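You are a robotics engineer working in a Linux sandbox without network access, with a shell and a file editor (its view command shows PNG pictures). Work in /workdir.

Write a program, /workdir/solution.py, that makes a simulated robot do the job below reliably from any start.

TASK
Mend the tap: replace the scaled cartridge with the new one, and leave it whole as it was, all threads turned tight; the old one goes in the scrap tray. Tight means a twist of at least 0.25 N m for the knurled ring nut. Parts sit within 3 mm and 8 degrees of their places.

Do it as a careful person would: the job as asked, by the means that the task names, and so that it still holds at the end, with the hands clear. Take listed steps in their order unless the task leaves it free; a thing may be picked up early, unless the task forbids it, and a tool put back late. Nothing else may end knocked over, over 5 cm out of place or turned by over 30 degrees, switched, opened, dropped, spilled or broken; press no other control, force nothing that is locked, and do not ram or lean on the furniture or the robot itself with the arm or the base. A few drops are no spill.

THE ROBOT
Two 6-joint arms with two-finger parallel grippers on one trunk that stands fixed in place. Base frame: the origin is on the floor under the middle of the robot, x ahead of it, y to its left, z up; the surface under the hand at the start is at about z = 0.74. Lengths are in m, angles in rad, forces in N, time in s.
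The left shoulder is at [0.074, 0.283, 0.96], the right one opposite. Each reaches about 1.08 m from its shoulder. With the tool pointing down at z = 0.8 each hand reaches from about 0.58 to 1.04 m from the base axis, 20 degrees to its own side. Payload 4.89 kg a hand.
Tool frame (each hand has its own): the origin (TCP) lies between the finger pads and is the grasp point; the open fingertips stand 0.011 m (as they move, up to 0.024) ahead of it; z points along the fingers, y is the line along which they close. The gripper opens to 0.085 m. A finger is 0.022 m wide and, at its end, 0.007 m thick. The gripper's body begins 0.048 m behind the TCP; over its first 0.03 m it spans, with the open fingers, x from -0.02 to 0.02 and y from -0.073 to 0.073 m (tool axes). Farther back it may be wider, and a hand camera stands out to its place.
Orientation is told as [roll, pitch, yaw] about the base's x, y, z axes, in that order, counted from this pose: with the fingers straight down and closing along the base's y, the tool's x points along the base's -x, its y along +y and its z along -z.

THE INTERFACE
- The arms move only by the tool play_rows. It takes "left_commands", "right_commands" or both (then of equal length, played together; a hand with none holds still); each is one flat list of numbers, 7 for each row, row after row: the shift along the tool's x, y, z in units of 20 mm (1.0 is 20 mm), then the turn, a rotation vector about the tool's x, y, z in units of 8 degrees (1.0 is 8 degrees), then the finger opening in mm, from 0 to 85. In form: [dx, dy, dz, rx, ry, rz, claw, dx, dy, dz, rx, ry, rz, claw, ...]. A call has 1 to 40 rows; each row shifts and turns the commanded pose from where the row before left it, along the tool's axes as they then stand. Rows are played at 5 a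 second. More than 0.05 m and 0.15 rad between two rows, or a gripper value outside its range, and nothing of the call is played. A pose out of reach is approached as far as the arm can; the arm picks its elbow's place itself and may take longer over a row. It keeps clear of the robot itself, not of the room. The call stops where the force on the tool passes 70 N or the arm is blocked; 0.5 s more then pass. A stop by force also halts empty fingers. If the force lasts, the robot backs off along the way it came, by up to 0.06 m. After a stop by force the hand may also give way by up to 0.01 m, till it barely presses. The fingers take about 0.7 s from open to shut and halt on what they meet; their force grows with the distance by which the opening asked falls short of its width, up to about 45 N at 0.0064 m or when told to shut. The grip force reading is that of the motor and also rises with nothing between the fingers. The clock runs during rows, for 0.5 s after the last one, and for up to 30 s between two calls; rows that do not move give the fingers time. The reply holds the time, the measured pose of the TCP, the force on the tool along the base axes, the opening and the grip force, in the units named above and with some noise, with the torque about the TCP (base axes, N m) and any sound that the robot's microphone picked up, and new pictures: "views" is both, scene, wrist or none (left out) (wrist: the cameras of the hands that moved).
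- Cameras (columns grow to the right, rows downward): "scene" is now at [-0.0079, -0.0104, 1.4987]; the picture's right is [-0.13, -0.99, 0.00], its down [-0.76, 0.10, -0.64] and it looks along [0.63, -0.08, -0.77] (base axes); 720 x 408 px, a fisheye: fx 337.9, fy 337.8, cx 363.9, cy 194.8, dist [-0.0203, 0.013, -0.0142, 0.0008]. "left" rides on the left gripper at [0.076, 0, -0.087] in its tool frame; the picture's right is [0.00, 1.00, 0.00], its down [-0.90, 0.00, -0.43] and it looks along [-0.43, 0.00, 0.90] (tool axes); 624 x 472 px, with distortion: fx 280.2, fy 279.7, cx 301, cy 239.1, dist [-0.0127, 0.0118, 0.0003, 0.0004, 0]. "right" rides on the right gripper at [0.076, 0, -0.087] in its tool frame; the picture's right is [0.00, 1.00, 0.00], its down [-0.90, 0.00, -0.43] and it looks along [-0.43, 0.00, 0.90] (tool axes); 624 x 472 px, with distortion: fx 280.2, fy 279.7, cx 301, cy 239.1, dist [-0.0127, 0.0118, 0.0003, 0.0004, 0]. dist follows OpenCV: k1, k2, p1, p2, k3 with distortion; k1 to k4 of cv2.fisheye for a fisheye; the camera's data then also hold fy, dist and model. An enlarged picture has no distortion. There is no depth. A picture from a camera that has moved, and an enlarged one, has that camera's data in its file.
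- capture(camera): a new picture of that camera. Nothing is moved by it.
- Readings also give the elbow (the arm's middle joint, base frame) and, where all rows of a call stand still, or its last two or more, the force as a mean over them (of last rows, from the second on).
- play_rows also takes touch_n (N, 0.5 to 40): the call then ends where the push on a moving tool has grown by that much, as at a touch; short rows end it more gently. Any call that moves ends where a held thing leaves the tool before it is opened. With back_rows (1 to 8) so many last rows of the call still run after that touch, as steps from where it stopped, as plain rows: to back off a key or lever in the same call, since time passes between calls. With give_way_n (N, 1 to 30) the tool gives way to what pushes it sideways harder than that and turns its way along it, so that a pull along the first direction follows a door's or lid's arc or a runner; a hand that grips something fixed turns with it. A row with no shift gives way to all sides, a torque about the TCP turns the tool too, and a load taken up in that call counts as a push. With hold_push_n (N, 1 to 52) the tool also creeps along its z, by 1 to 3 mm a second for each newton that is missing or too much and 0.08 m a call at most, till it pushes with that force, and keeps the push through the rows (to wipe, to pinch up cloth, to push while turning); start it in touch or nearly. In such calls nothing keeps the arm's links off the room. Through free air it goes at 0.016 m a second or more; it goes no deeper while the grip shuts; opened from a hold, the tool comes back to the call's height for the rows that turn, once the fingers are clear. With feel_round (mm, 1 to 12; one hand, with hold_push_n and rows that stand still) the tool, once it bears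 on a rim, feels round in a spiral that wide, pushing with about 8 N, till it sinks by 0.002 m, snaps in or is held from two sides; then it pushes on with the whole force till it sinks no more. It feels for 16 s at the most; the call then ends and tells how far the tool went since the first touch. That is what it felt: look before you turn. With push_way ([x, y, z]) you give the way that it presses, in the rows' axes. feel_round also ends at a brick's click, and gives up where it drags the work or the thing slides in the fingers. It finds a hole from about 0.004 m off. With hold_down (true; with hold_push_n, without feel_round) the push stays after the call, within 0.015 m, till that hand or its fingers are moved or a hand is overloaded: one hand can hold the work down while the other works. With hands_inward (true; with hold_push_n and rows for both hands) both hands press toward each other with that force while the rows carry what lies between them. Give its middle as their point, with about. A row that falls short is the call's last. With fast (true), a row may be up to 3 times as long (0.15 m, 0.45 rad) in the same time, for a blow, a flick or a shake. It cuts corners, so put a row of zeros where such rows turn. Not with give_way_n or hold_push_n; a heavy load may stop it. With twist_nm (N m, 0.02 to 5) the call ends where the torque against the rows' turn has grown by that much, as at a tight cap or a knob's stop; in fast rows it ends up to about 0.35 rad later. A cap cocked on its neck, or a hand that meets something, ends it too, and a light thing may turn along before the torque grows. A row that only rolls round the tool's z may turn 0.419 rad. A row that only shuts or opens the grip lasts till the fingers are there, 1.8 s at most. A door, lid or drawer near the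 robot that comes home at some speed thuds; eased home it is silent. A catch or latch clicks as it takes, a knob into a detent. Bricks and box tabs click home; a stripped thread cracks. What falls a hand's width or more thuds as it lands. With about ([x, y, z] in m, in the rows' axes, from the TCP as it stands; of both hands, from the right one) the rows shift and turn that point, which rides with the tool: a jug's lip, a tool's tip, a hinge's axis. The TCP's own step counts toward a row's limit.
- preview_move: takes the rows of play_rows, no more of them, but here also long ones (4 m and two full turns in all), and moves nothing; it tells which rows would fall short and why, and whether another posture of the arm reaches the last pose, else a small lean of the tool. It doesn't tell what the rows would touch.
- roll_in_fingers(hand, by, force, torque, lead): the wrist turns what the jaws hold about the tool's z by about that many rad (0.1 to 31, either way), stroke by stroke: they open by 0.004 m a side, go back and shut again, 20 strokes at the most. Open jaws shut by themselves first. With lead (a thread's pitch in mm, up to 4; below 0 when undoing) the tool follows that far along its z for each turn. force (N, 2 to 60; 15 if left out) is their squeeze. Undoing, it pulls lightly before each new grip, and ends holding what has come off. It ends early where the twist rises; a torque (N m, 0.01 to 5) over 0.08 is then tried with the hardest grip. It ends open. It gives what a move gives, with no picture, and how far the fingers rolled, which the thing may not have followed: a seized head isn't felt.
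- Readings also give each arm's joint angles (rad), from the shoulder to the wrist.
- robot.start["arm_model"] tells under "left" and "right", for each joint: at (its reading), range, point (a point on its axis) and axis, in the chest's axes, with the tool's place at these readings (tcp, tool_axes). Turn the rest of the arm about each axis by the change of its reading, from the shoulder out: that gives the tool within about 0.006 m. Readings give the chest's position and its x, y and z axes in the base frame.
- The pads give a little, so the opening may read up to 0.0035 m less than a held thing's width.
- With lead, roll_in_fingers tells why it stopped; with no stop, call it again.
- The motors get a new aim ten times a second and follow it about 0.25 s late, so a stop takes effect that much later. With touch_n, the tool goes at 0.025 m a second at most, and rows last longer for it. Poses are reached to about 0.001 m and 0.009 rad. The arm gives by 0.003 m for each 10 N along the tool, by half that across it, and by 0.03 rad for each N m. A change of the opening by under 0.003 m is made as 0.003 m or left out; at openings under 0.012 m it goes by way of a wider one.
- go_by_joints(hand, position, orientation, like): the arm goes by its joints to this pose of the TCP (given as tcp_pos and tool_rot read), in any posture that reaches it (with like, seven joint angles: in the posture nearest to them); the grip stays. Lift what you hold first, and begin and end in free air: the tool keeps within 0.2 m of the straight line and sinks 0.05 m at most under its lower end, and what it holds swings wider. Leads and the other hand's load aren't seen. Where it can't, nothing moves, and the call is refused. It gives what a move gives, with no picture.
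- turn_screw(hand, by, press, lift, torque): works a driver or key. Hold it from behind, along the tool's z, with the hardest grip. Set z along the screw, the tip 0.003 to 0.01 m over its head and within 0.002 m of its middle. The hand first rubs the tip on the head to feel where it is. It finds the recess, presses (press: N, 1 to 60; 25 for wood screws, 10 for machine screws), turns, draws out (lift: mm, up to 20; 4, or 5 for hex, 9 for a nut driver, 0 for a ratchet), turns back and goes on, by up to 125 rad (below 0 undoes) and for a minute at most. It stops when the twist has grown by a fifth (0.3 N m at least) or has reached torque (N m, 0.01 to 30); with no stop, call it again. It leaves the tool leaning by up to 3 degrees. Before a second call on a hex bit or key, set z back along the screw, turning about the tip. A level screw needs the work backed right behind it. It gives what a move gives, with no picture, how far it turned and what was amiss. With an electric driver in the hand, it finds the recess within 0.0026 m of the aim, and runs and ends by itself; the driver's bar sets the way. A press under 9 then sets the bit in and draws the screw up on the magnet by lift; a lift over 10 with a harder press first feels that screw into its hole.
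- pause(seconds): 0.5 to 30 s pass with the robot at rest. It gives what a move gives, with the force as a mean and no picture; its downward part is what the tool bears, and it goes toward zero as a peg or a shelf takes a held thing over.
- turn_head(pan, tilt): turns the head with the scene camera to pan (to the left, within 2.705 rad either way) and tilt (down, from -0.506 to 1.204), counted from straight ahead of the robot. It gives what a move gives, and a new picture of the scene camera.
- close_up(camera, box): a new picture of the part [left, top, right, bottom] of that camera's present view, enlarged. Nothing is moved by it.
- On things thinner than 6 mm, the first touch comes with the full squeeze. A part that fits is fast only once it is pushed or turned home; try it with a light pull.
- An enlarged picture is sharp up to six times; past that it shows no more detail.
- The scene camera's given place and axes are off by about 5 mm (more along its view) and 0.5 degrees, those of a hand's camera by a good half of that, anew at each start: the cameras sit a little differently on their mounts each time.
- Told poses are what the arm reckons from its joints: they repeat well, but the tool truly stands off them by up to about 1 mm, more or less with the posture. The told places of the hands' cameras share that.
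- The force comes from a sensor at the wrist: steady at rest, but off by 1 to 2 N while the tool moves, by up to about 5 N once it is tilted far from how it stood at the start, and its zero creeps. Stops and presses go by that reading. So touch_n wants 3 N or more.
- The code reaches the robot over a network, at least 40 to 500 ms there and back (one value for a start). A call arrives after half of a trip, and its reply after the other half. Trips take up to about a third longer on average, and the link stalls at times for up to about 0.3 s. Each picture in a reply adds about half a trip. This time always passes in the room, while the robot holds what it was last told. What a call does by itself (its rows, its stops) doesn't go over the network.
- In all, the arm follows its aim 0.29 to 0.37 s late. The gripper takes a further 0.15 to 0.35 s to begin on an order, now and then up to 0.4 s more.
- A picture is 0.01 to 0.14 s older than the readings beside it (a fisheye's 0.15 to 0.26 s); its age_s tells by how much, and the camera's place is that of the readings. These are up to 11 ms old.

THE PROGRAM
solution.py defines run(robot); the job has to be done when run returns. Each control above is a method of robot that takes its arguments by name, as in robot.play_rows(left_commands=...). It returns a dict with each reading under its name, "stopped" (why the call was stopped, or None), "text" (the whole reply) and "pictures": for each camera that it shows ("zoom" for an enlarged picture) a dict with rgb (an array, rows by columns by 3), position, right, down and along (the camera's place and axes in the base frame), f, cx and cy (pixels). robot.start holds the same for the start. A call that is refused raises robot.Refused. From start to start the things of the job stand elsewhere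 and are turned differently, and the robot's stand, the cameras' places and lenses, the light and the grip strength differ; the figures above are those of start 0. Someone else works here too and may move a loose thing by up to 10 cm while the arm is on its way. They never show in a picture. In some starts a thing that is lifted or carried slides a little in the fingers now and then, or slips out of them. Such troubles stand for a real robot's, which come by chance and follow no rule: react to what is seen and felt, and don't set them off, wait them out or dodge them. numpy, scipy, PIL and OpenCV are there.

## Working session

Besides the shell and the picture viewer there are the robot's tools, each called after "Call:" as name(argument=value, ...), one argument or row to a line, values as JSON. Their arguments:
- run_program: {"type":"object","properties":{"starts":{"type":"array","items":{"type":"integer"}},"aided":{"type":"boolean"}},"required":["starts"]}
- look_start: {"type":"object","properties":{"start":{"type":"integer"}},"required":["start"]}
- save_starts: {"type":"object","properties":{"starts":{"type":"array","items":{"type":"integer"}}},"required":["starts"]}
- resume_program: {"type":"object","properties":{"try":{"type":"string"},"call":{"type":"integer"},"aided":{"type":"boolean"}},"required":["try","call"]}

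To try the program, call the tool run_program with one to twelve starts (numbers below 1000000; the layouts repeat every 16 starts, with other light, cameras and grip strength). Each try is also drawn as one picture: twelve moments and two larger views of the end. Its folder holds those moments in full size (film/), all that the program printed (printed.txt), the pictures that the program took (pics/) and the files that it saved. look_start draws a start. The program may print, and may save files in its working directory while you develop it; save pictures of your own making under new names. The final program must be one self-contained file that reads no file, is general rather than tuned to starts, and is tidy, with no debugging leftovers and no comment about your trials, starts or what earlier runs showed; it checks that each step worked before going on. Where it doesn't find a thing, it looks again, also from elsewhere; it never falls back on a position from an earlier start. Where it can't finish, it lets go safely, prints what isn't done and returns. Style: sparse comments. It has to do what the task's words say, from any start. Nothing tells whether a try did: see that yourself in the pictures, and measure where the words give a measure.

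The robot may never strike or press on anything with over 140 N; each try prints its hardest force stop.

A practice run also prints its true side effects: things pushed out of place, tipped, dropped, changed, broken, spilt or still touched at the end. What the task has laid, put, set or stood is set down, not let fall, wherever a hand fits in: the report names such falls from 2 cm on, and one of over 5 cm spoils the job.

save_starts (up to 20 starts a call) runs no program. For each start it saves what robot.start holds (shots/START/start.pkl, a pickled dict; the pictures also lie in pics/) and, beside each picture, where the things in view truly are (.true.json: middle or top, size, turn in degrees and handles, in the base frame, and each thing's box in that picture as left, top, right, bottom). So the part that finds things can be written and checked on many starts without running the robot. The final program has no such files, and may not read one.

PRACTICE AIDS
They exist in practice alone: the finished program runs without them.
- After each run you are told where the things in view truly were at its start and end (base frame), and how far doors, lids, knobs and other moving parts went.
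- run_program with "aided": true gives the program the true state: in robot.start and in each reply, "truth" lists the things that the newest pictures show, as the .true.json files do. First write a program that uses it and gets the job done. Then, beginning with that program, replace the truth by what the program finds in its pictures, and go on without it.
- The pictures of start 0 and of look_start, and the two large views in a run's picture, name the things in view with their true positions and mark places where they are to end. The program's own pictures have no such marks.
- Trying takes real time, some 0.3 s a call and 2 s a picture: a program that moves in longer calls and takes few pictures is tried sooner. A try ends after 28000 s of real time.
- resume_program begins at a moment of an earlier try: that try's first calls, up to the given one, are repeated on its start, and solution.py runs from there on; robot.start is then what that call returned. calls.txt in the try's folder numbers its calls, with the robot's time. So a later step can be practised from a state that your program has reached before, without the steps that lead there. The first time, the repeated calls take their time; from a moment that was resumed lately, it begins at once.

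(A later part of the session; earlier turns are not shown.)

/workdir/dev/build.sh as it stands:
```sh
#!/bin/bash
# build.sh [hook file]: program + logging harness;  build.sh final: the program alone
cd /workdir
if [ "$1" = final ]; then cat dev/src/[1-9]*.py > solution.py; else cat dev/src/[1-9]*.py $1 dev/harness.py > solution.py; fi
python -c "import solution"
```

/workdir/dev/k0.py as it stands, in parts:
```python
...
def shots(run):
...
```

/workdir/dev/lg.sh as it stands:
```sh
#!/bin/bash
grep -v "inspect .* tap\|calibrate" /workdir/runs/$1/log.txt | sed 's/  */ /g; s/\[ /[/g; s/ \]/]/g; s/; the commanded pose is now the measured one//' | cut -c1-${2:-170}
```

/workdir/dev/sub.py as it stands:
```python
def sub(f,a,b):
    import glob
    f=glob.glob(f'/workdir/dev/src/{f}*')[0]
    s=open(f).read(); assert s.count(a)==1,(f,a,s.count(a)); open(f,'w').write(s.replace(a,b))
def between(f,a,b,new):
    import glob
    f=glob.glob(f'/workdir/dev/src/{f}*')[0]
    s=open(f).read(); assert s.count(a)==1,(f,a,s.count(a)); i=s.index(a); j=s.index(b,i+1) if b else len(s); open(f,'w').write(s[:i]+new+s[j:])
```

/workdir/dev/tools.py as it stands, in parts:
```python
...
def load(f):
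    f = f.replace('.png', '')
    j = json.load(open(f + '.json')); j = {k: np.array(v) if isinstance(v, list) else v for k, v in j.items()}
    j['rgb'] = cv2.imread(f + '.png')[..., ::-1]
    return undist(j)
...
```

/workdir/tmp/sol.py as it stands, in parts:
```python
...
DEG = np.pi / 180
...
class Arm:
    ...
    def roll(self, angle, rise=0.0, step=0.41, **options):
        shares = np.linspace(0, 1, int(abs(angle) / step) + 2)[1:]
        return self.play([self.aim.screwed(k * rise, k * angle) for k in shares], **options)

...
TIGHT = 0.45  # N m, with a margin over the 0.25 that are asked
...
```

```bash
cd /workdir && cat runs/029_start47/log.txt | tail -50 | cut -c1-200; tail -12 runs/029_start47/rows.txt | cut -d' ' -f6-
```

```text
[271 519s]    press left  z 0.8845 F 4.5
[274 527s]    press right  z 0.7956 F 16.9
[277 534s]    press left  z 0.8829 F 4.5
[280 541s]    press right  z 0.7956 F 17.4
[283 548s]    press left  z 0.8810 F 5.9
[288 561s]    press right  z 0.7956 F 17.0
[295 570s]    tighten left True 0.76 
[296 572s] pause [-0.1, -0.4, 1.8] [0.72, -0.86, 0.29] ['left_mean force', 'right_mean force']
[297 575s] pause [3.3, 1.2, 0.3] [-0.87, 0.36, 0.47] ['left_mean force', 'right_mean force']
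[298 578s] pause [2.1, 1.4, 0.4] [-0.88, 0.57, 0.12] ['left_mean force', 'right_mean force']
[299 580s] pause [-1.1, 2.4, 0.3] [-0.94, 0.34, 0.55] ['left_mean force', 'right_mean force']
[300 583s] pause [-4.7, 0.5, 0.1] [0.61, -0.89, 0.34] ['left_mean force', 'right_mean force']
[300 583s] time_s: 583.2
left_tcp_pos: [0.825, 0.0337, 0.8779]
left_tool_rot: [-0.002, -0.004, -0.534]
left_wrist_force: [-4.7, 0.5, 0.1]
left_mean force: [-3.77, 0.65, 0.31]
left_moment: [0.61, -0.89, 0.34]
left_opening: 0.0483
left_gripper_force: 45.8
left_joint angles: [0.309, 1.011, 0.0, 0.731, 1.744, 1.569, -0.223]
left_elbow: [0.4011, 0.3042, 1.186]
right_tcp_pos: [0.8241, -0.0333, 0.7956]
right_tool_rot: [0.0, -0.62, 1.555]
right_wrist_force: [-6.5, 0.4, 16.4]
right_mean force: [-6.78, -0.13, 17.01]
right_moment: [0.16, 0.13, 0.09]
right_opening: 0.0
right_gripper_force: 36.2
right_joint angles: [0.145, 1.004, 0.0, 1.126, 2.243, 0.96, -1.375]
right_elbow: [0.4139, -0.362, 1.1888]
chest position: [-0.0004, -0.0, 0.9599]
chest axes: [[1.0, 0.0, 0.0007], [0.0, 1.0, 0.0], [-0.0007, 0.0, 1.0]]
head pan, tilt: [0.002, 0.799]
[301 586s] rows [-5.3, -0.3, -0.1] [0.08, 0.02, -0.19] {'left_mean force': [-3.65, 0.59, 0.11], 'right_mean force': [-6.68, -0.09, 17.04]}
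[302 588s] rows [-4.7, -0.4, -0.1] [-0.04, 0.27, -0.25] {'left_mean force': [-3.42, 0.53, 0.03], 'right_mean force': [-6.59, -0.1, 17.07]}
[303 590s] rows [-4.0, -0.2, 0.1] [-0.22, 0.32, -0.09] {'left_mean force': [-3.28, 0.36, 0.12], 'right_mean force': [-6.49, -0.12, 17.09]}
[304 592s] rows [-5.6, -1.2, 0.3] [0.64, -0.44, -0.21] {'left_mean force': [-3.32, 0.36, 0.29], 'right_mean force': [-6.44, -0.14, 17.13]}
[305 594s] rows [-5.3, -0.7, 0.6] [0.37, -0.25, -0.13] {'left_mean force': [-3.21, 0.42, 0.56], 'right_mean force': [-6.39, -0.16, 17.06]}
[307 597s] claw 0.0435 0.42
[308 598s] claw 0.0435 0.4
[309 599s] claw 0.0435 0.42
[310 600s] claw 0.0435 0.1
[311 602s] claw 0.0435 0.38
[313 605s] claw 0.0465 0.19
[314 606s] claw 0.0465 -0.01
[315 607s] claw 0.0465 0.0
[316 608s] claw 0.0465 0.02
[317 610s] claw 0.0465 0.16
[317 610s] END cpu 2
claw=44 [0.8252,0.0337,0.8779] [-0.002,-0.002,-0.536] [-4.5,0.1,0.7] [-0.18,0.14,0.1] 0.0483 23.3 other [-6.7, -0.5, 17.4] None
claw=44 [0.8252,0.0337,0.8779] [0.0,-0.004,-0.536] [-2.7,0.8,0.7] [-0.06,-0.25,0.42] 0.0483 23.6 other [-6.0, 0.2, 16.6] None
claw=44 [0.8252,0.0337,0.8779] [0.0,-0.004,-0.538] [-2.9,0.5,0.6] [0.02,-0.4,0.4] 0.0483 23.6 other [-5.9, 0.0, 16.6] None
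claw=44 [0.8252,0.0337,0.8779] [0.0,-0.004,-0.538] [-2.6,0.3,0.5] [0.04,-0.42,0.42] 0.0483 24.5 other [-5.6, 0.1, 16.6] None
claw=44 [0.8252,0.0337,0.878] [-0.002,-0.004,-0.538] [-3.7,0.0,0.7] [-0.32,0.25,0.1] 0.0483 24.3 other [-6.2, -0.6, 17.3] None
claw=44 [0.8252,0.0337,0.878] [0.0,-0.004,-0.538] [-2.5,0.6,0.7] [-0.23,-0.1,0.38] 0.0483 23.2 other [-5.6, -0.1, 16.8] None
claw=46 [0.8253,0.0337,0.8779] [-0.003,-0.002,-0.534] [-2.6,1.0,0.5] [-0.17,-0.14,0.17] 0.0483 18.7 other [-5.7, -0.1, 16.6] None
claw=46 [0.8253,0.0337,0.8779] [-0.003,-0.002,-0.534] [-2.6,0.7,1.0] [-0.23,-0.02,0.19] 0.0483 18.4 other [-5.7, -0.1, 16.7] None
claw=46 [0.8253,0.0337,0.8778] [-0.003,-0.002,-0.534] [-4.7,-0.1,2.4] [0.09,-0.17,-0.01] 0.0483 18.3 other [-5.9, -0.2, 16.9] None
claw=46 [0.8253,0.0337,0.8778] [-0.003,-0.002,-0.534] [-4.7,0.1,2.0] [0.16,-0.27,0.0] 0.0483 18.3 other [-5.8, 0.1, 17.0] None
claw=46 [0.8253,0.0337,0.8778] [-0.004,-0.002,-0.532] [-4.4,0.2,2.2] [0.21,-0.28,0.02] 0.0483 18.8 other [-5.7, 0.1, 16.9] None
claw=46 [0.8253,0.0337,0.8778] [-0.002,-0.002,-0.532] [-4.0,0.7,0.9] [0.15,-0.51,0.16] 0.0483 18.7 other [-5.7, 0.0, 16.7] None
```

```bash
cd /workdir && python - <<'E'
import pickle,glob
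for r in sorted(glob.glob('runs/02[16]_*')):
    L=pickle.load(open(r+'/shots.pkl','rb')); out=[]
    for s in L:
        t=s['truth']; n=t.get('knurled ring nut'); m=t.get('mixer tap')
        if n and m and n['n']==m['n'] and n['centre'][2]>.85:
            e=(round((n['yaw']-m['yaw'])%360), n['foot_top_z'][0])
            if not out or out[-1][1:]!=e: out.append((s['n'],*e))
    print(r,out)
E
cut -d' ' -f1,3,6- runs/029_start47/rows.txt | sed -n '25,38p'; grep unscrew runs/026_start47/rows.txt | head -8 | cut -c1-160; ls runs/029_start47; cat runs/029_start47/printed.txt
```

```text
runs/021_start12 [(44, 0, 0.855), (206, 183, 0.919), (245, 179, 0.855)]
runs/021_start6 [(42, 0, 0.855), (215, 144, 0.917), (253, 110, 0.855)]
runs/026_start32 [(47, 0, 0.855), (235, 150, 0.928), (287, 144, 0.855)]
runs/026_start33 [(47, 0, 0.855), (234, 127, 0.926), (235, 127, 0.925), (312, 96, 0.855)]
runs/026_start35 [(43, 0, 0.855), (319, 115, 0.927), (375, 104, 0.855)]
runs/026_start47 [(46, 0, 0.855), (255, 88, 0.926), (340, 73, 0.855)]
283 screw_on/press claw=0 [0.8245,0.0341,0.881] [-0.003,-0.003,2.301] [-0.5,0.6,5.9] [0.67,-0.67,0.03] 0.0483 45.6 other [-4.8, -2.3, 17.0] None
284 screw_on claw=0 [0.8252,0.0337,0.8798] [0.002,-0.003,-0.955] [-0.2,1.3,1.4] [-0.25,-0.48,-0.45] 0.0483 45.7 other [-0.3, 0.3, 0.3] stopped in row 35 (left hand):
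285 screw_on claw=0 [0.8252,0.0336,0.8798] [0.002,-0.001,-0.942] [-1.4,1.8,2.1] [-0.5,0.42,-0.26] 0.0483 45.5 other [0.6, 0.5, 0.8] None
286 screw_on/tighten claw=62 [0.8251,0.0337,0.8799] [0.002,-0.002,-0.941] [-0.6,0.4,0.0] [-0.06,-0.11,-0.02] 0.0627 0.1 other [0.0, 0.2, 1.2] None
287 tighten/press claw=0 [0.8239,-0.0332,0.7956] [-0.004,-0.618,1.555] [-3.3,0.0,12.6] [0.15,0.08,0.0] 0.0 36.4 other [-0.5, 0.5, -0.1] None
288 tighten/press claw=0 [0.824,-0.0332,0.7956] [0.0,-0.62,1.555] [-7.2,-0.5,17.0] [0.17,0.2,0.06] 0.0 35.8 other [-0.5, 0.0, 0.2] None
289 screw_on/tighten claw=62 [0.8249,0.0334,0.8783] [0.004,-0.004,-0.41] [-0.7,0.3,-0.1] [-0.06,-0.13,-0.01] 0.0627 0.1 other [-7.3, -0.3, 17.2] None
290 screw_on/tighten claw=0 [0.8253,0.0335,0.8787] [0.004,-0.007,-0.412] [0.7,2.5,2.6] [-0.86,0.34,0.25] 0.0483 45.5 other [-7.3, -0.8, 17.1] None
291 screw_on/tighten claw=0 [0.8253,0.0335,0.8787] [0.002,-0.004,-0.428] [2.2,0.0,0.5] [0.73,-0.47,0.36] 0.0483 45.5 other [-6.6, 0.3, 16.1] None
292 screw_on/tighten claw=0 [0.8252,0.0335,0.8787] [0.002,-0.005,-0.45] [2.6,-0.7,0.4] [0.83,-0.51,0.5] 0.0483 45.6 other [-6.8, 0.1, 16.4] None
293 screw_on/tighten claw=0 [0.8252,0.0335,0.8786] [0.002,-0.004,-0.475] [2.0,-1.7,0.3] [0.76,-0.75,0.46] 0.0483 45.5 other [-7.0, 0.2, 16.5] None
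294 screw_on/tighten claw=0 [0.8252,0.0336,0.8785] [0.002,-0.003,-0.498] [0.1,-1.2,2.4] [0.45,-0.23,0.43] 0.0483 45.9 other [-7.4, -0.4, 17.2] None
295 screw_on/tighten claw=0 [0.8251,0.0336,0.8784] [0.003,-0.007,-0.517] [0.8,-1.4,2.1] [0.68,-0.58,0.76] 0.0483 45.5 other [-7.3, -0.1, 17.1] None
301  claw=0 [0.8251,0.0337,0.8779] [-0.002,-0.004,-0.534] [-5.3,-0.3,-0.1] [0.08,0.02,-0.19] 0.0483 45.4 other [-7.3, -0.6, 17.9] None
95 177.4 pick/unscrew left n=1 claw=62 [0.8245,0.0337,0.8793] [-0.002,-0.004,0.241] [-0.4,0.3,-0.2] [-0.05,-0.06,0.0] 0.0627 0.1 None
96 179.9 pick/unscrew left n=8 claw=62 [0.8244,0.034,0.8791] [0.002,0.002,-2.901] [-0.7,1.0,-0.5] [-0.17,-0.11,-0.01] 0.0627 0.0 None
97 182.2 pick/unscrew left n=1 claw=0 [0.825,0.0338,0.879] [0.004,0.002,-2.899] [1.5,0.1,-0.5] [-0.25,-0.47,0.02] 0.0483 45.2 None
98 185.7 pick/unscrew left n=13 claw=0 [0.8249,0.0338,0.8807] [0.002,0.0,2.335] [8.1,0.4,-9.0] [0.27,0.09,-0.04] 0.0483 44.9 None
99 186.7 pick/unscrew left n=1 claw=0 [0.8247,0.0339,0.8807] [-0.002,0.003,2.342] [5.2,2.4,-4.8] [-0.77,0.19,0.02] 0.0483 45.6 None
100 188.2 pick/unscrew left n=1 claw=62 [0.8244,0.0335,0.8812] [-0.002,0.003,2.332] [-0.5,0.1,-0.8] [-0.01,-0.09,-0.02] 0.0627 0.0 None
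101 191.6 pick/unscrew left n=13 claw=62 [0.8246,0.0337,0.8813] [0.004,0.0,-2.906] [-0.1,0.6,-0.3] [-0.1,-0.02,-0.01] 0.0627 0.1 None
102 193.9 pick/unscrew left n=1 claw=0 [0.8247,0.0334,0.8808] [0.005,0.0,-2.904] [1.3,-0.9,-0.1] [-0.59,-0.25,-0.04] 0.0483 45.2 None
calls.txt
film
film.png
log.txt
printed.txt
rows.txt
shots.pkl
snaps.pkl
solution.py
```

```bash
cd /workdir && PYTHONPATH=dev python - <<'E'
from sub import *
between(5, """        twists = [0.0] * 4""", """    def prove_seat""", """        twists = [0.0] * 6
        while np.mean(twists[-6:]) < TIGHT and len(twists) < 24:
            arm.roll(-1.5 * DEG)
            twists.append(arm.twist - idle)
        return np.mean(twists[-6:]) >= TIGHT

""")
E
echo "MOST = 8" > tmp/most.py; dev/build.sh tmp/most.py
cat > dev/sum.sh <<'E'
#!/bin/bash
# short digest of runs
for r in /workdir/runs/$1_*; do echo "-- $(basename $r)"; 
grep -E "PRINT|tighten|prove_seat|seek|feel |hand_over|'heard': '[^ps]" $r/log.txt | sed 's/  */ /g' | cut -c1-100 | tr '\n' ';'; echo
grep -A8 "== offer" $r/log.txt | grep " lower " | awk '{printf "%s ", $5}'; echo -n " | tw "; grep "screw_on/tighten" $r/rows.txt | grep "n=1 claw=0" | awk '{split($10,a,","); printf "%s ", a[3]}' | tr -d ']'; echo; done
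E
chmod +x dev/sum.sh; dev/sum.sh 026
```

```text
-- 026_start32
[203 359s] prove_seat left new cartridge 0.0 ;[272 497s] tighten right True 0.83 ;[284 515s] prove_seat right ring nut 0.0 ;[332 597s] prove_seat left dome 0.0 ;[374 664s] prove_seat left lever 0.0 ;
9.6 4.6 1.1 1.5  | tw 0.11 0.43 0.62 0.69 0.83 
-- 026_start33
[211 386s] prove_seat left new cartridge 0.0 ;[286 530s] tighten left False 0.31 ;[298 548s] tighten left True 1.2 ;[310 566s] prove_seat left ring nut 0.0 ;[356 652s] prove_seat left dome 0.0 ;[399 725s] prove_seat left lever 0.0 ;
8.4 7.0 2.2 11.7  | tw 0.31 0.1 0.41 0.56 0.4 0.2 0.44 0.37 0.14 -0.07 0.32 0.34 0.32 0.02 0.19 0.41 0.09 0.08 0.15 0.06 0.31 0.11 0.5 0.72 1.2 
-- 026_start35
[233 495s] PRINT Setback: the new cartridge is not seated;[242 506s] == seek new cartridge;[277 601s] feel {"left joints allow a turn about the tool's z of": [2.967, -3.142], 'the left tool w;[289 622s] prove_seat left new cartridge 0.0 ;[361 791s] tighten right True 0.72 ;[373 814s] prove_seat right ring nut 0.0 ;[415 898s] prove_seat right dome 0.0 ;[442 958s] PRINT Setback: the lever slipped out of the fingers;[450 968s] == seek lever;[466 1020s] PRINT Setback: the fingers met something on their way to the lever;[475 1031s] == seek lever;[553 1215s] prove_seat left lever 0.0 ;
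11.0 15.7 8.3 1.6 11.3  | tw -0.14 -0.04 0.48 0.38 0.19 0.41 0.84 0.72 
-- 026_start47
[230 433s] prove_seat left new cartridge 0.0 ;[307 582s] tighten left False 0.23 ;[326 610s] tighten left True 0.44 ;[338 630s] prove_seat left ring nut 0.0 ;[383 718s] prove_seat left dome 0.0 ;[426 792s] prove_seat left lever 0.0 ;
10.0 6.7 2.6 12.3  | tw 0.01 0.02 0.44 0.1 0.36 0.46 0.0 0.68 0.43 0.42 0.03 0.37 0.37 0.22 0.1 0.35 0.15 0.13 0.51 0.07 0.23 -0.39 0.07 0.39 0.22 0.15 0.24 0.32 0.37 0.65 0.41 0.44 
```

Call:
run_program(
  starts=[36,37,39,40,41,42],
  aided=true,
)

```text
start 36: the program ran to its end; ended at 658 s after 368 calls; force stops 0; side effects: none; picture: runs/030_start36/film.png
truly, at the start (base frame, m): mixer tap middle [0.742, -0.009, 0.802], turned 80.0 degrees; new cartridge middle [0.842, 0.184, 0.776], turned 121.0 degrees; chrome dome middle [0.72, -0.005, 0.871], turned 80.0 degrees; tap lever middle [0.751, -0.011, 0.906], turned 80.0 degrees; tap scrap top [0.79, -0.235, 0.744], turned 128.0 degrees; leaflet middle [0.502, 0.308, 0.873], turned 86.0 degrees; small teal t-shirt middle [0.497, -0.121, 0.777], its own corners (two of the hem, then the upper outer ends) [[0.427, -0.122, 0.742], [0.481, -0.123, 0.741], [0.524, -0.216, 0.741], [0.437, -0.04, 0.745]], the middle of its top edge [0.588, -0.128, 0.741], 20% lying open; white spares dish middle [0.841, 0.183, 0.746], turned 121.0 degrees
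truly, at the end (base frame, m): mixer tap middle [0.742, -0.009, 0.802], turned 80.0 degrees; new cartridge middle [0.721, -0.006, 0.872], turned 81.0 degrees; chrome dome middle [0.72, -0.005, 0.871], turned 80.0 degrees; tap lever middle [0.751, -0.011, 0.906], turned 80.0 degrees; scaled cartridge middle [0.79, -0.239, 0.776], turned 80.0 degrees; tap scrap top [0.79, -0.235, 0.744], turned 128.0 degrees; leaflet middle [0.502, 0.308, 0.873], turned 86.0 degrees

start 37: the program ran to its end; ended at 713 s after 374 calls; force stops 0; side effects: none; picture: runs/030_start37/film.png
truly, at the start (base frame, m): mixer tap middle [0.876, 0.11, 0.802], turned 33.0 degrees; new cartridge middle [0.783, 0.358, 0.776], turned 112.0 degrees; chrome dome middle [0.863, 0.129, 0.871], turned 33.0 degrees; tap lever middle [0.88, 0.102, 0.906], turned 33.0 degrees; tap scrap top [0.701, -0.171, 0.744], turned 121.0 degrees; leaflet middle [0.467, 0.282, 0.873], turned 87.0 degrees; small teal t-shirt middle [0.497, -0.071, 0.777], its own corners (two of the hem, then the upper outer ends) [[0.427, -0.072, 0.742], [0.482, -0.073, 0.741], [0.524, -0.165, 0.741], [0.437, 0.01, 0.745]], the middle of its top edge [0.588, -0.078, 0.741], 20% lying open
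truly, at the end (base frame, m): mixer tap middle [0.875, 0.11, 0.802], turned 33.0 degrees; new cartridge middle [0.864, 0.128, 0.872], turned 34.0 degrees; chrome dome middle [0.863, 0.129, 0.871], turned 29.0 degrees; tap lever middle [0.88, 0.102, 0.906], turned 32.0 degrees; scaled cartridge middle [0.703, -0.176, 0.776], turned 33.0 degrees; tap scrap top [0.701, -0.171, 0.744], turned 121.0 degrees

start 39: the program ran to its end; ended at 1271 s after 584 calls; force stops 0; side effects: none; picture: runs/030_start39/film.png
truly, at the start (base frame, m): mixer tap middle [0.839, 0.009, 0.802], turned 80.0 degrees; new cartridge middle [0.803, 0.233, 0.776], turned 61.0 degrees; chrome dome middle [0.816, 0.013, 0.871], turned 80.0 degrees; tap lever middle [0.847, 0.007, 0.906], turned 80.0 degrees; tap scrap top [0.754, -0.22, 0.744], turned 80.0 degrees; leaflet middle [0.547, 0.311, 0.873], turned 91.0 degrees; small teal t-shirt middle [0.547, -0.121, 0.777], its own corners (two of the hem, then the upper outer ends) [[0.477, -0.122, 0.742], [0.531, -0.123, 0.741], [0.574, -0.216, 0.741], [0.487, -0.04, 0.745]], the middle of its top edge [0.638, -0.128, 0.741], 20% lying open; white spares dish middle [0.802, 0.234, 0.746], turned 61.0 degrees; scrap tray middle [0.754, -0.22, 0.754], turned 80.0 degrees
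truly, at the end (base frame, m): mixer tap middle [0.839, 0.009, 0.802], turned 80.0 degrees; new cartridge middle [0.818, 0.013, 0.872], turned 80.0 degrees; chrome dome middle [0.816, 0.013, 0.871], turned 80.0 degrees; tap lever middle [0.874, 0.36, 0.759], turned 147.0 degrees; scaled cartridge middle [0.736, -0.187, 0.776], turned 27.0 degrees; tap scrap top [0.754, -0.22, 0.744], turned 80.0 degrees; leaflet middle [0.547, 0.311, 0.873], turned 91.0 degrees
Setback: the new cartridge is not seated
Setback: the lever slipped out of the fingers
Setback: the lever slipped out of the fingers
Setback: the lever is not where it was last seen
Setback: the lever is not where it was last seen
Setback: the lever is not where it was last seen
Setback: the lever is not where it was last seen
Not done: fit the lever

start 40: the program ran to its end; ended at 727 s after 399 calls; force stops 0; side effects: none; picture: runs/030_start40/film.png
truly, at the start (base frame, m): mixer tap middle [0.764, 0.147, 0.802], turned 61.0 degrees; new cartridge middle [0.769, 0.372, 0.776], turned 77.0 degrees; chrome dome middle [0.743, 0.158, 0.871], turned 61.0 degrees; tap lever middle [0.771, 0.142, 0.906], turned 61.0 degrees; tap scrap top [0.715, -0.088, 0.744], turned 82.0 degrees; leaflet middle [0.502, 0.291, 0.873], turned 94.0 degrees; small teal t-shirt middle [0.497, -0.071, 0.777], its own corners (two of the hem, then the upper outer ends) [[0.427, -0.072, 0.742], [0.482, -0.073, 0.741], [0.524, -0.165, 0.741], [0.437, 0.01, 0.745]], the middle of its top edge [0.588, -0.078, 0.741], 20% lying open
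truly, at the end (base frame, m): mixer tap middle [0.764, 0.147, 0.802], turned 62.0 degrees; new cartridge middle [0.745, 0.157, 0.872], turned 62.0 degrees; chrome dome middle [0.743, 0.158, 0.871], turned 34.0 degrees; tap lever middle [0.772, 0.143, 0.906], turned 63.0 degrees; scaled cartridge middle [0.716, -0.096, 0.776], turned 32.0 degrees; tap scrap top [0.715, -0.088, 0.744], turned 82.0 degrees; leaflet middle [0.502, 0.291, 0.873], turned 94.0 degrees
Setback: the dome is not where it was last seen

start 41: the program ran to its end; ended at 710 s after 398 calls; force stops 0; side effects: none; picture: runs/030_start41/film.png
truly, at the start (base frame, m): mixer tap middle [0.715, -0.007, 0.802], turned 81.0 degrees; new cartridge middle [0.703, 0.289, 0.776], turned 82.0 degrees; chrome dome middle [0.693, -0.004, 0.871], turned 81.0 degrees; tap lever middle [0.724, -0.009, 0.906], turned 81.0 degrees; tap scrap top [0.69, -0.302, 0.744], turned 114.0 degrees; leaflet middle [0.422, 0.213, 0.873], turned 96.0 degrees; scrap tray middle [0.69, -0.302, 0.754], turned 114.0 degrees; white spares dish middle [0.702, 0.289, 0.746], turned 82.0 degrees; small teal t-shirt middle [0.447, -0.171, 0.777], its own corners (two of the hem, then the upper outer ends) [[0.377, -0.172, 0.742], [0.432, -0.173, 0.741], [0.474, -0.265, 0.741], [0.387, -0.09, 0.745]], the middle of its top edge [0.538, -0.178, 0.741], 20% lying open
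truly, at the end (base frame, m): mixer tap middle [0.715, -0.007, 0.802], turned 81.0 degrees; new cartridge middle [0.694, -0.004, 0.872], turned 81.0 degrees; chrome dome middle [0.693, -0.004, 0.871], turned 72.0 degrees; tap lever middle [0.724, -0.008, 0.906], turned 82.0 degrees; scaled cartridge middle [0.692, -0.307, 0.776], turned 81.0 degrees; tap scrap top [0.69, -0.302, 0.744], turned 114.0 degrees
Setback: the fingers missed the dome

start 42: the program ran to its end; ended at 728 s after 377 calls; force stops 0; side effects: none; picture: runs/030_start42/film.png
truly, at the start (base frame, m): mixer tap middle [0.736, 0.005, 0.802], turned 112.0 degrees; new cartridge middle [0.744, 0.201, 0.776], turned 82.0 degrees; chrome dome middle [0.714, -0.004, 0.871], turned 112.0 degrees; tap lever middle [0.744, 0.008, 0.906], turned 112.0 degrees; tap scrap top [0.628, -0.196, 0.744], turned 88.0 degrees; leaflet middle [0.428, 0.238, 0.873], turned 89.0 degrees; small teal t-shirt middle [0.447, -0.171, 0.777], its own corners (two of the hem, then the upper outer ends) [[0.377, -0.172, 0.742], [0.431, -0.173, 0.741], [0.474, -0.266, 0.741], [0.387, -0.09, 0.745]], the middle of its top edge [0.538, -0.178, 0.741], 20% lying open; scrap tray middle [0.628, -0.196, 0.754], turned 88.0 degrees; white spares dish middle [0.742, 0.201, 0.746], turned 82.0 degrees
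truly, at the end (base frame, m): mixer tap middle [0.735, 0.004, 0.802], turned 112.0 degrees; new cartridge middle [0.716, -0.004, 0.872], turned 112.0 degrees; chrome dome middle [0.714, -0.005, 0.871], turned 111.0 degrees; tap lever middle [0.743, 0.008, 0.906], turned 113.0 degrees; scaled cartridge middle [0.628, -0.197, 0.776], turned 142.0 degrees; tap scrap top [0.628, -0.196, 0.744], turned 88.0 degrees
```

```bash
cd /workdir && dev/sum.sh 030
```

```text
-- 030_start36
[202 361s] prove_seat left new cartridge 0.0 ;[266 487s] tighten left True 0.94 ;[278 506s] prove_seat left ring nut 0.2 ;[318 575s] prove_seat left dome 0.0 ;[358 641s] prove_seat left lever 0.1 ;
9.4 6.4 1.5 1.5  | tw 0.09 0.13 0.22 0.24 0.43 0.56 0.8 0.94 
-- 030_start37
[203 393s] prove_seat left new cartridge 0.0 ;[269 531s] tighten left True 0.98 ;[281 552s] prove_seat left ring nut 0.0 ;[321 625s] prove_seat left dome 0.0 ;[363 694s] prove_seat left lever 0.0 ;
9.0 5.9 1.3 1.4  | tw -0.19 0.49 0.58 0.42 0.33 0.93 0.98 
-- 030_start39
[210 444s] PRINT Setback: the new cartridge is not seated;[219 454s] == seek new cartridge;[266 553s] prove_seat left new cartridge 0.0 ;[333 706s] tighten left True 0.64 ;[345 728s] prove_seat left ring nut 0.0 ;[387 812s] prove_seat left dome 0.0 ;[408 857s] PRINT Setback: the lever slipped out of the fingers;[416 867s] == seek lever;[430 908s] PRINT Setback: the lever slipped out of the fingers;[439 919s] == seek lever;[472 1012s] PRINT Setback: the lever is not where it was last seen;[481 1023s] == seek lever;[502 1084s] PRINT Setback: the lever is not where it was last seen;[511 1095s] == seek lever;[539 1169s] PRINT Setback: the lever is not where it was last seen;[548 1180s] == seek lever;[578 1260s] PRINT Setback: the lever is not where it was last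 seen;[584 1271s] PRINT Not done: fit the lever;
9.3 8.3 6.6 1.2  | tw 0.02 0.3 0.19 0.66 0.42 0.85 0.64 
-- 030_start40
[203 368s] prove_seat left new cartridge 0.0 ;[271 502s] tighten left True 1.04 ;[283 520s] prove_seat left ring nut 0.0 ;[296 543s] PRINT Setback: the dome is not where it was last seen;[305 556s] == seek dome;[338 631s] feel {"left joints allow a turn about the tool's z of": [3.665, -2.269], 'the left tool w;[350 648s] prove_seat left dome 0.0 ;[389 710s] prove_seat left lever 0.0 ;
9.0 11.4 27.7 12.1  | tw -0.23 0.42 0.4 0.32 0.32 0.74 1.04 
-- 030_start41
[193 348s] feel {"left joints allow a turn about the tool's z of": [3.316, -2.793], 'the left tool w;[205 366s] prove_seat left new cartridge 0.0 ;[265 487s] tighten left True 0.6 ;[276 503s] prove_seat left ring nut 0.2 ;[295 539s] PRINT Setback: the fingers missed the dome;[304 548s] == seek dome;[345 626s] prove_seat left dome 0.0 ;[387 692s] prove_seat left lever 0.0 ;
22.9 6.8 1.4 1.6  | tw 0.16 0.08 0.46 0.49 0.37 0.72 0.6 
-- 030_start42
[190 366s] feel {"left joints allow a turn about the tool's z of": [3.84, -2.269], 'the left tool we;[202 385s] prove_seat left new cartridge 0.0 ;[272 534s] tighten right True 0.68 ;[284 554s] prove_seat right ring nut 0.0 ;[323 624s] prove_seat right dome 0.0 ;[367 706s] prove_seat left lever 0.0 ;
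13.9 6.2 1.0 10.4  | tw 0.3 0.03 0.35 0.65 0.35 0.84 0.68 
```

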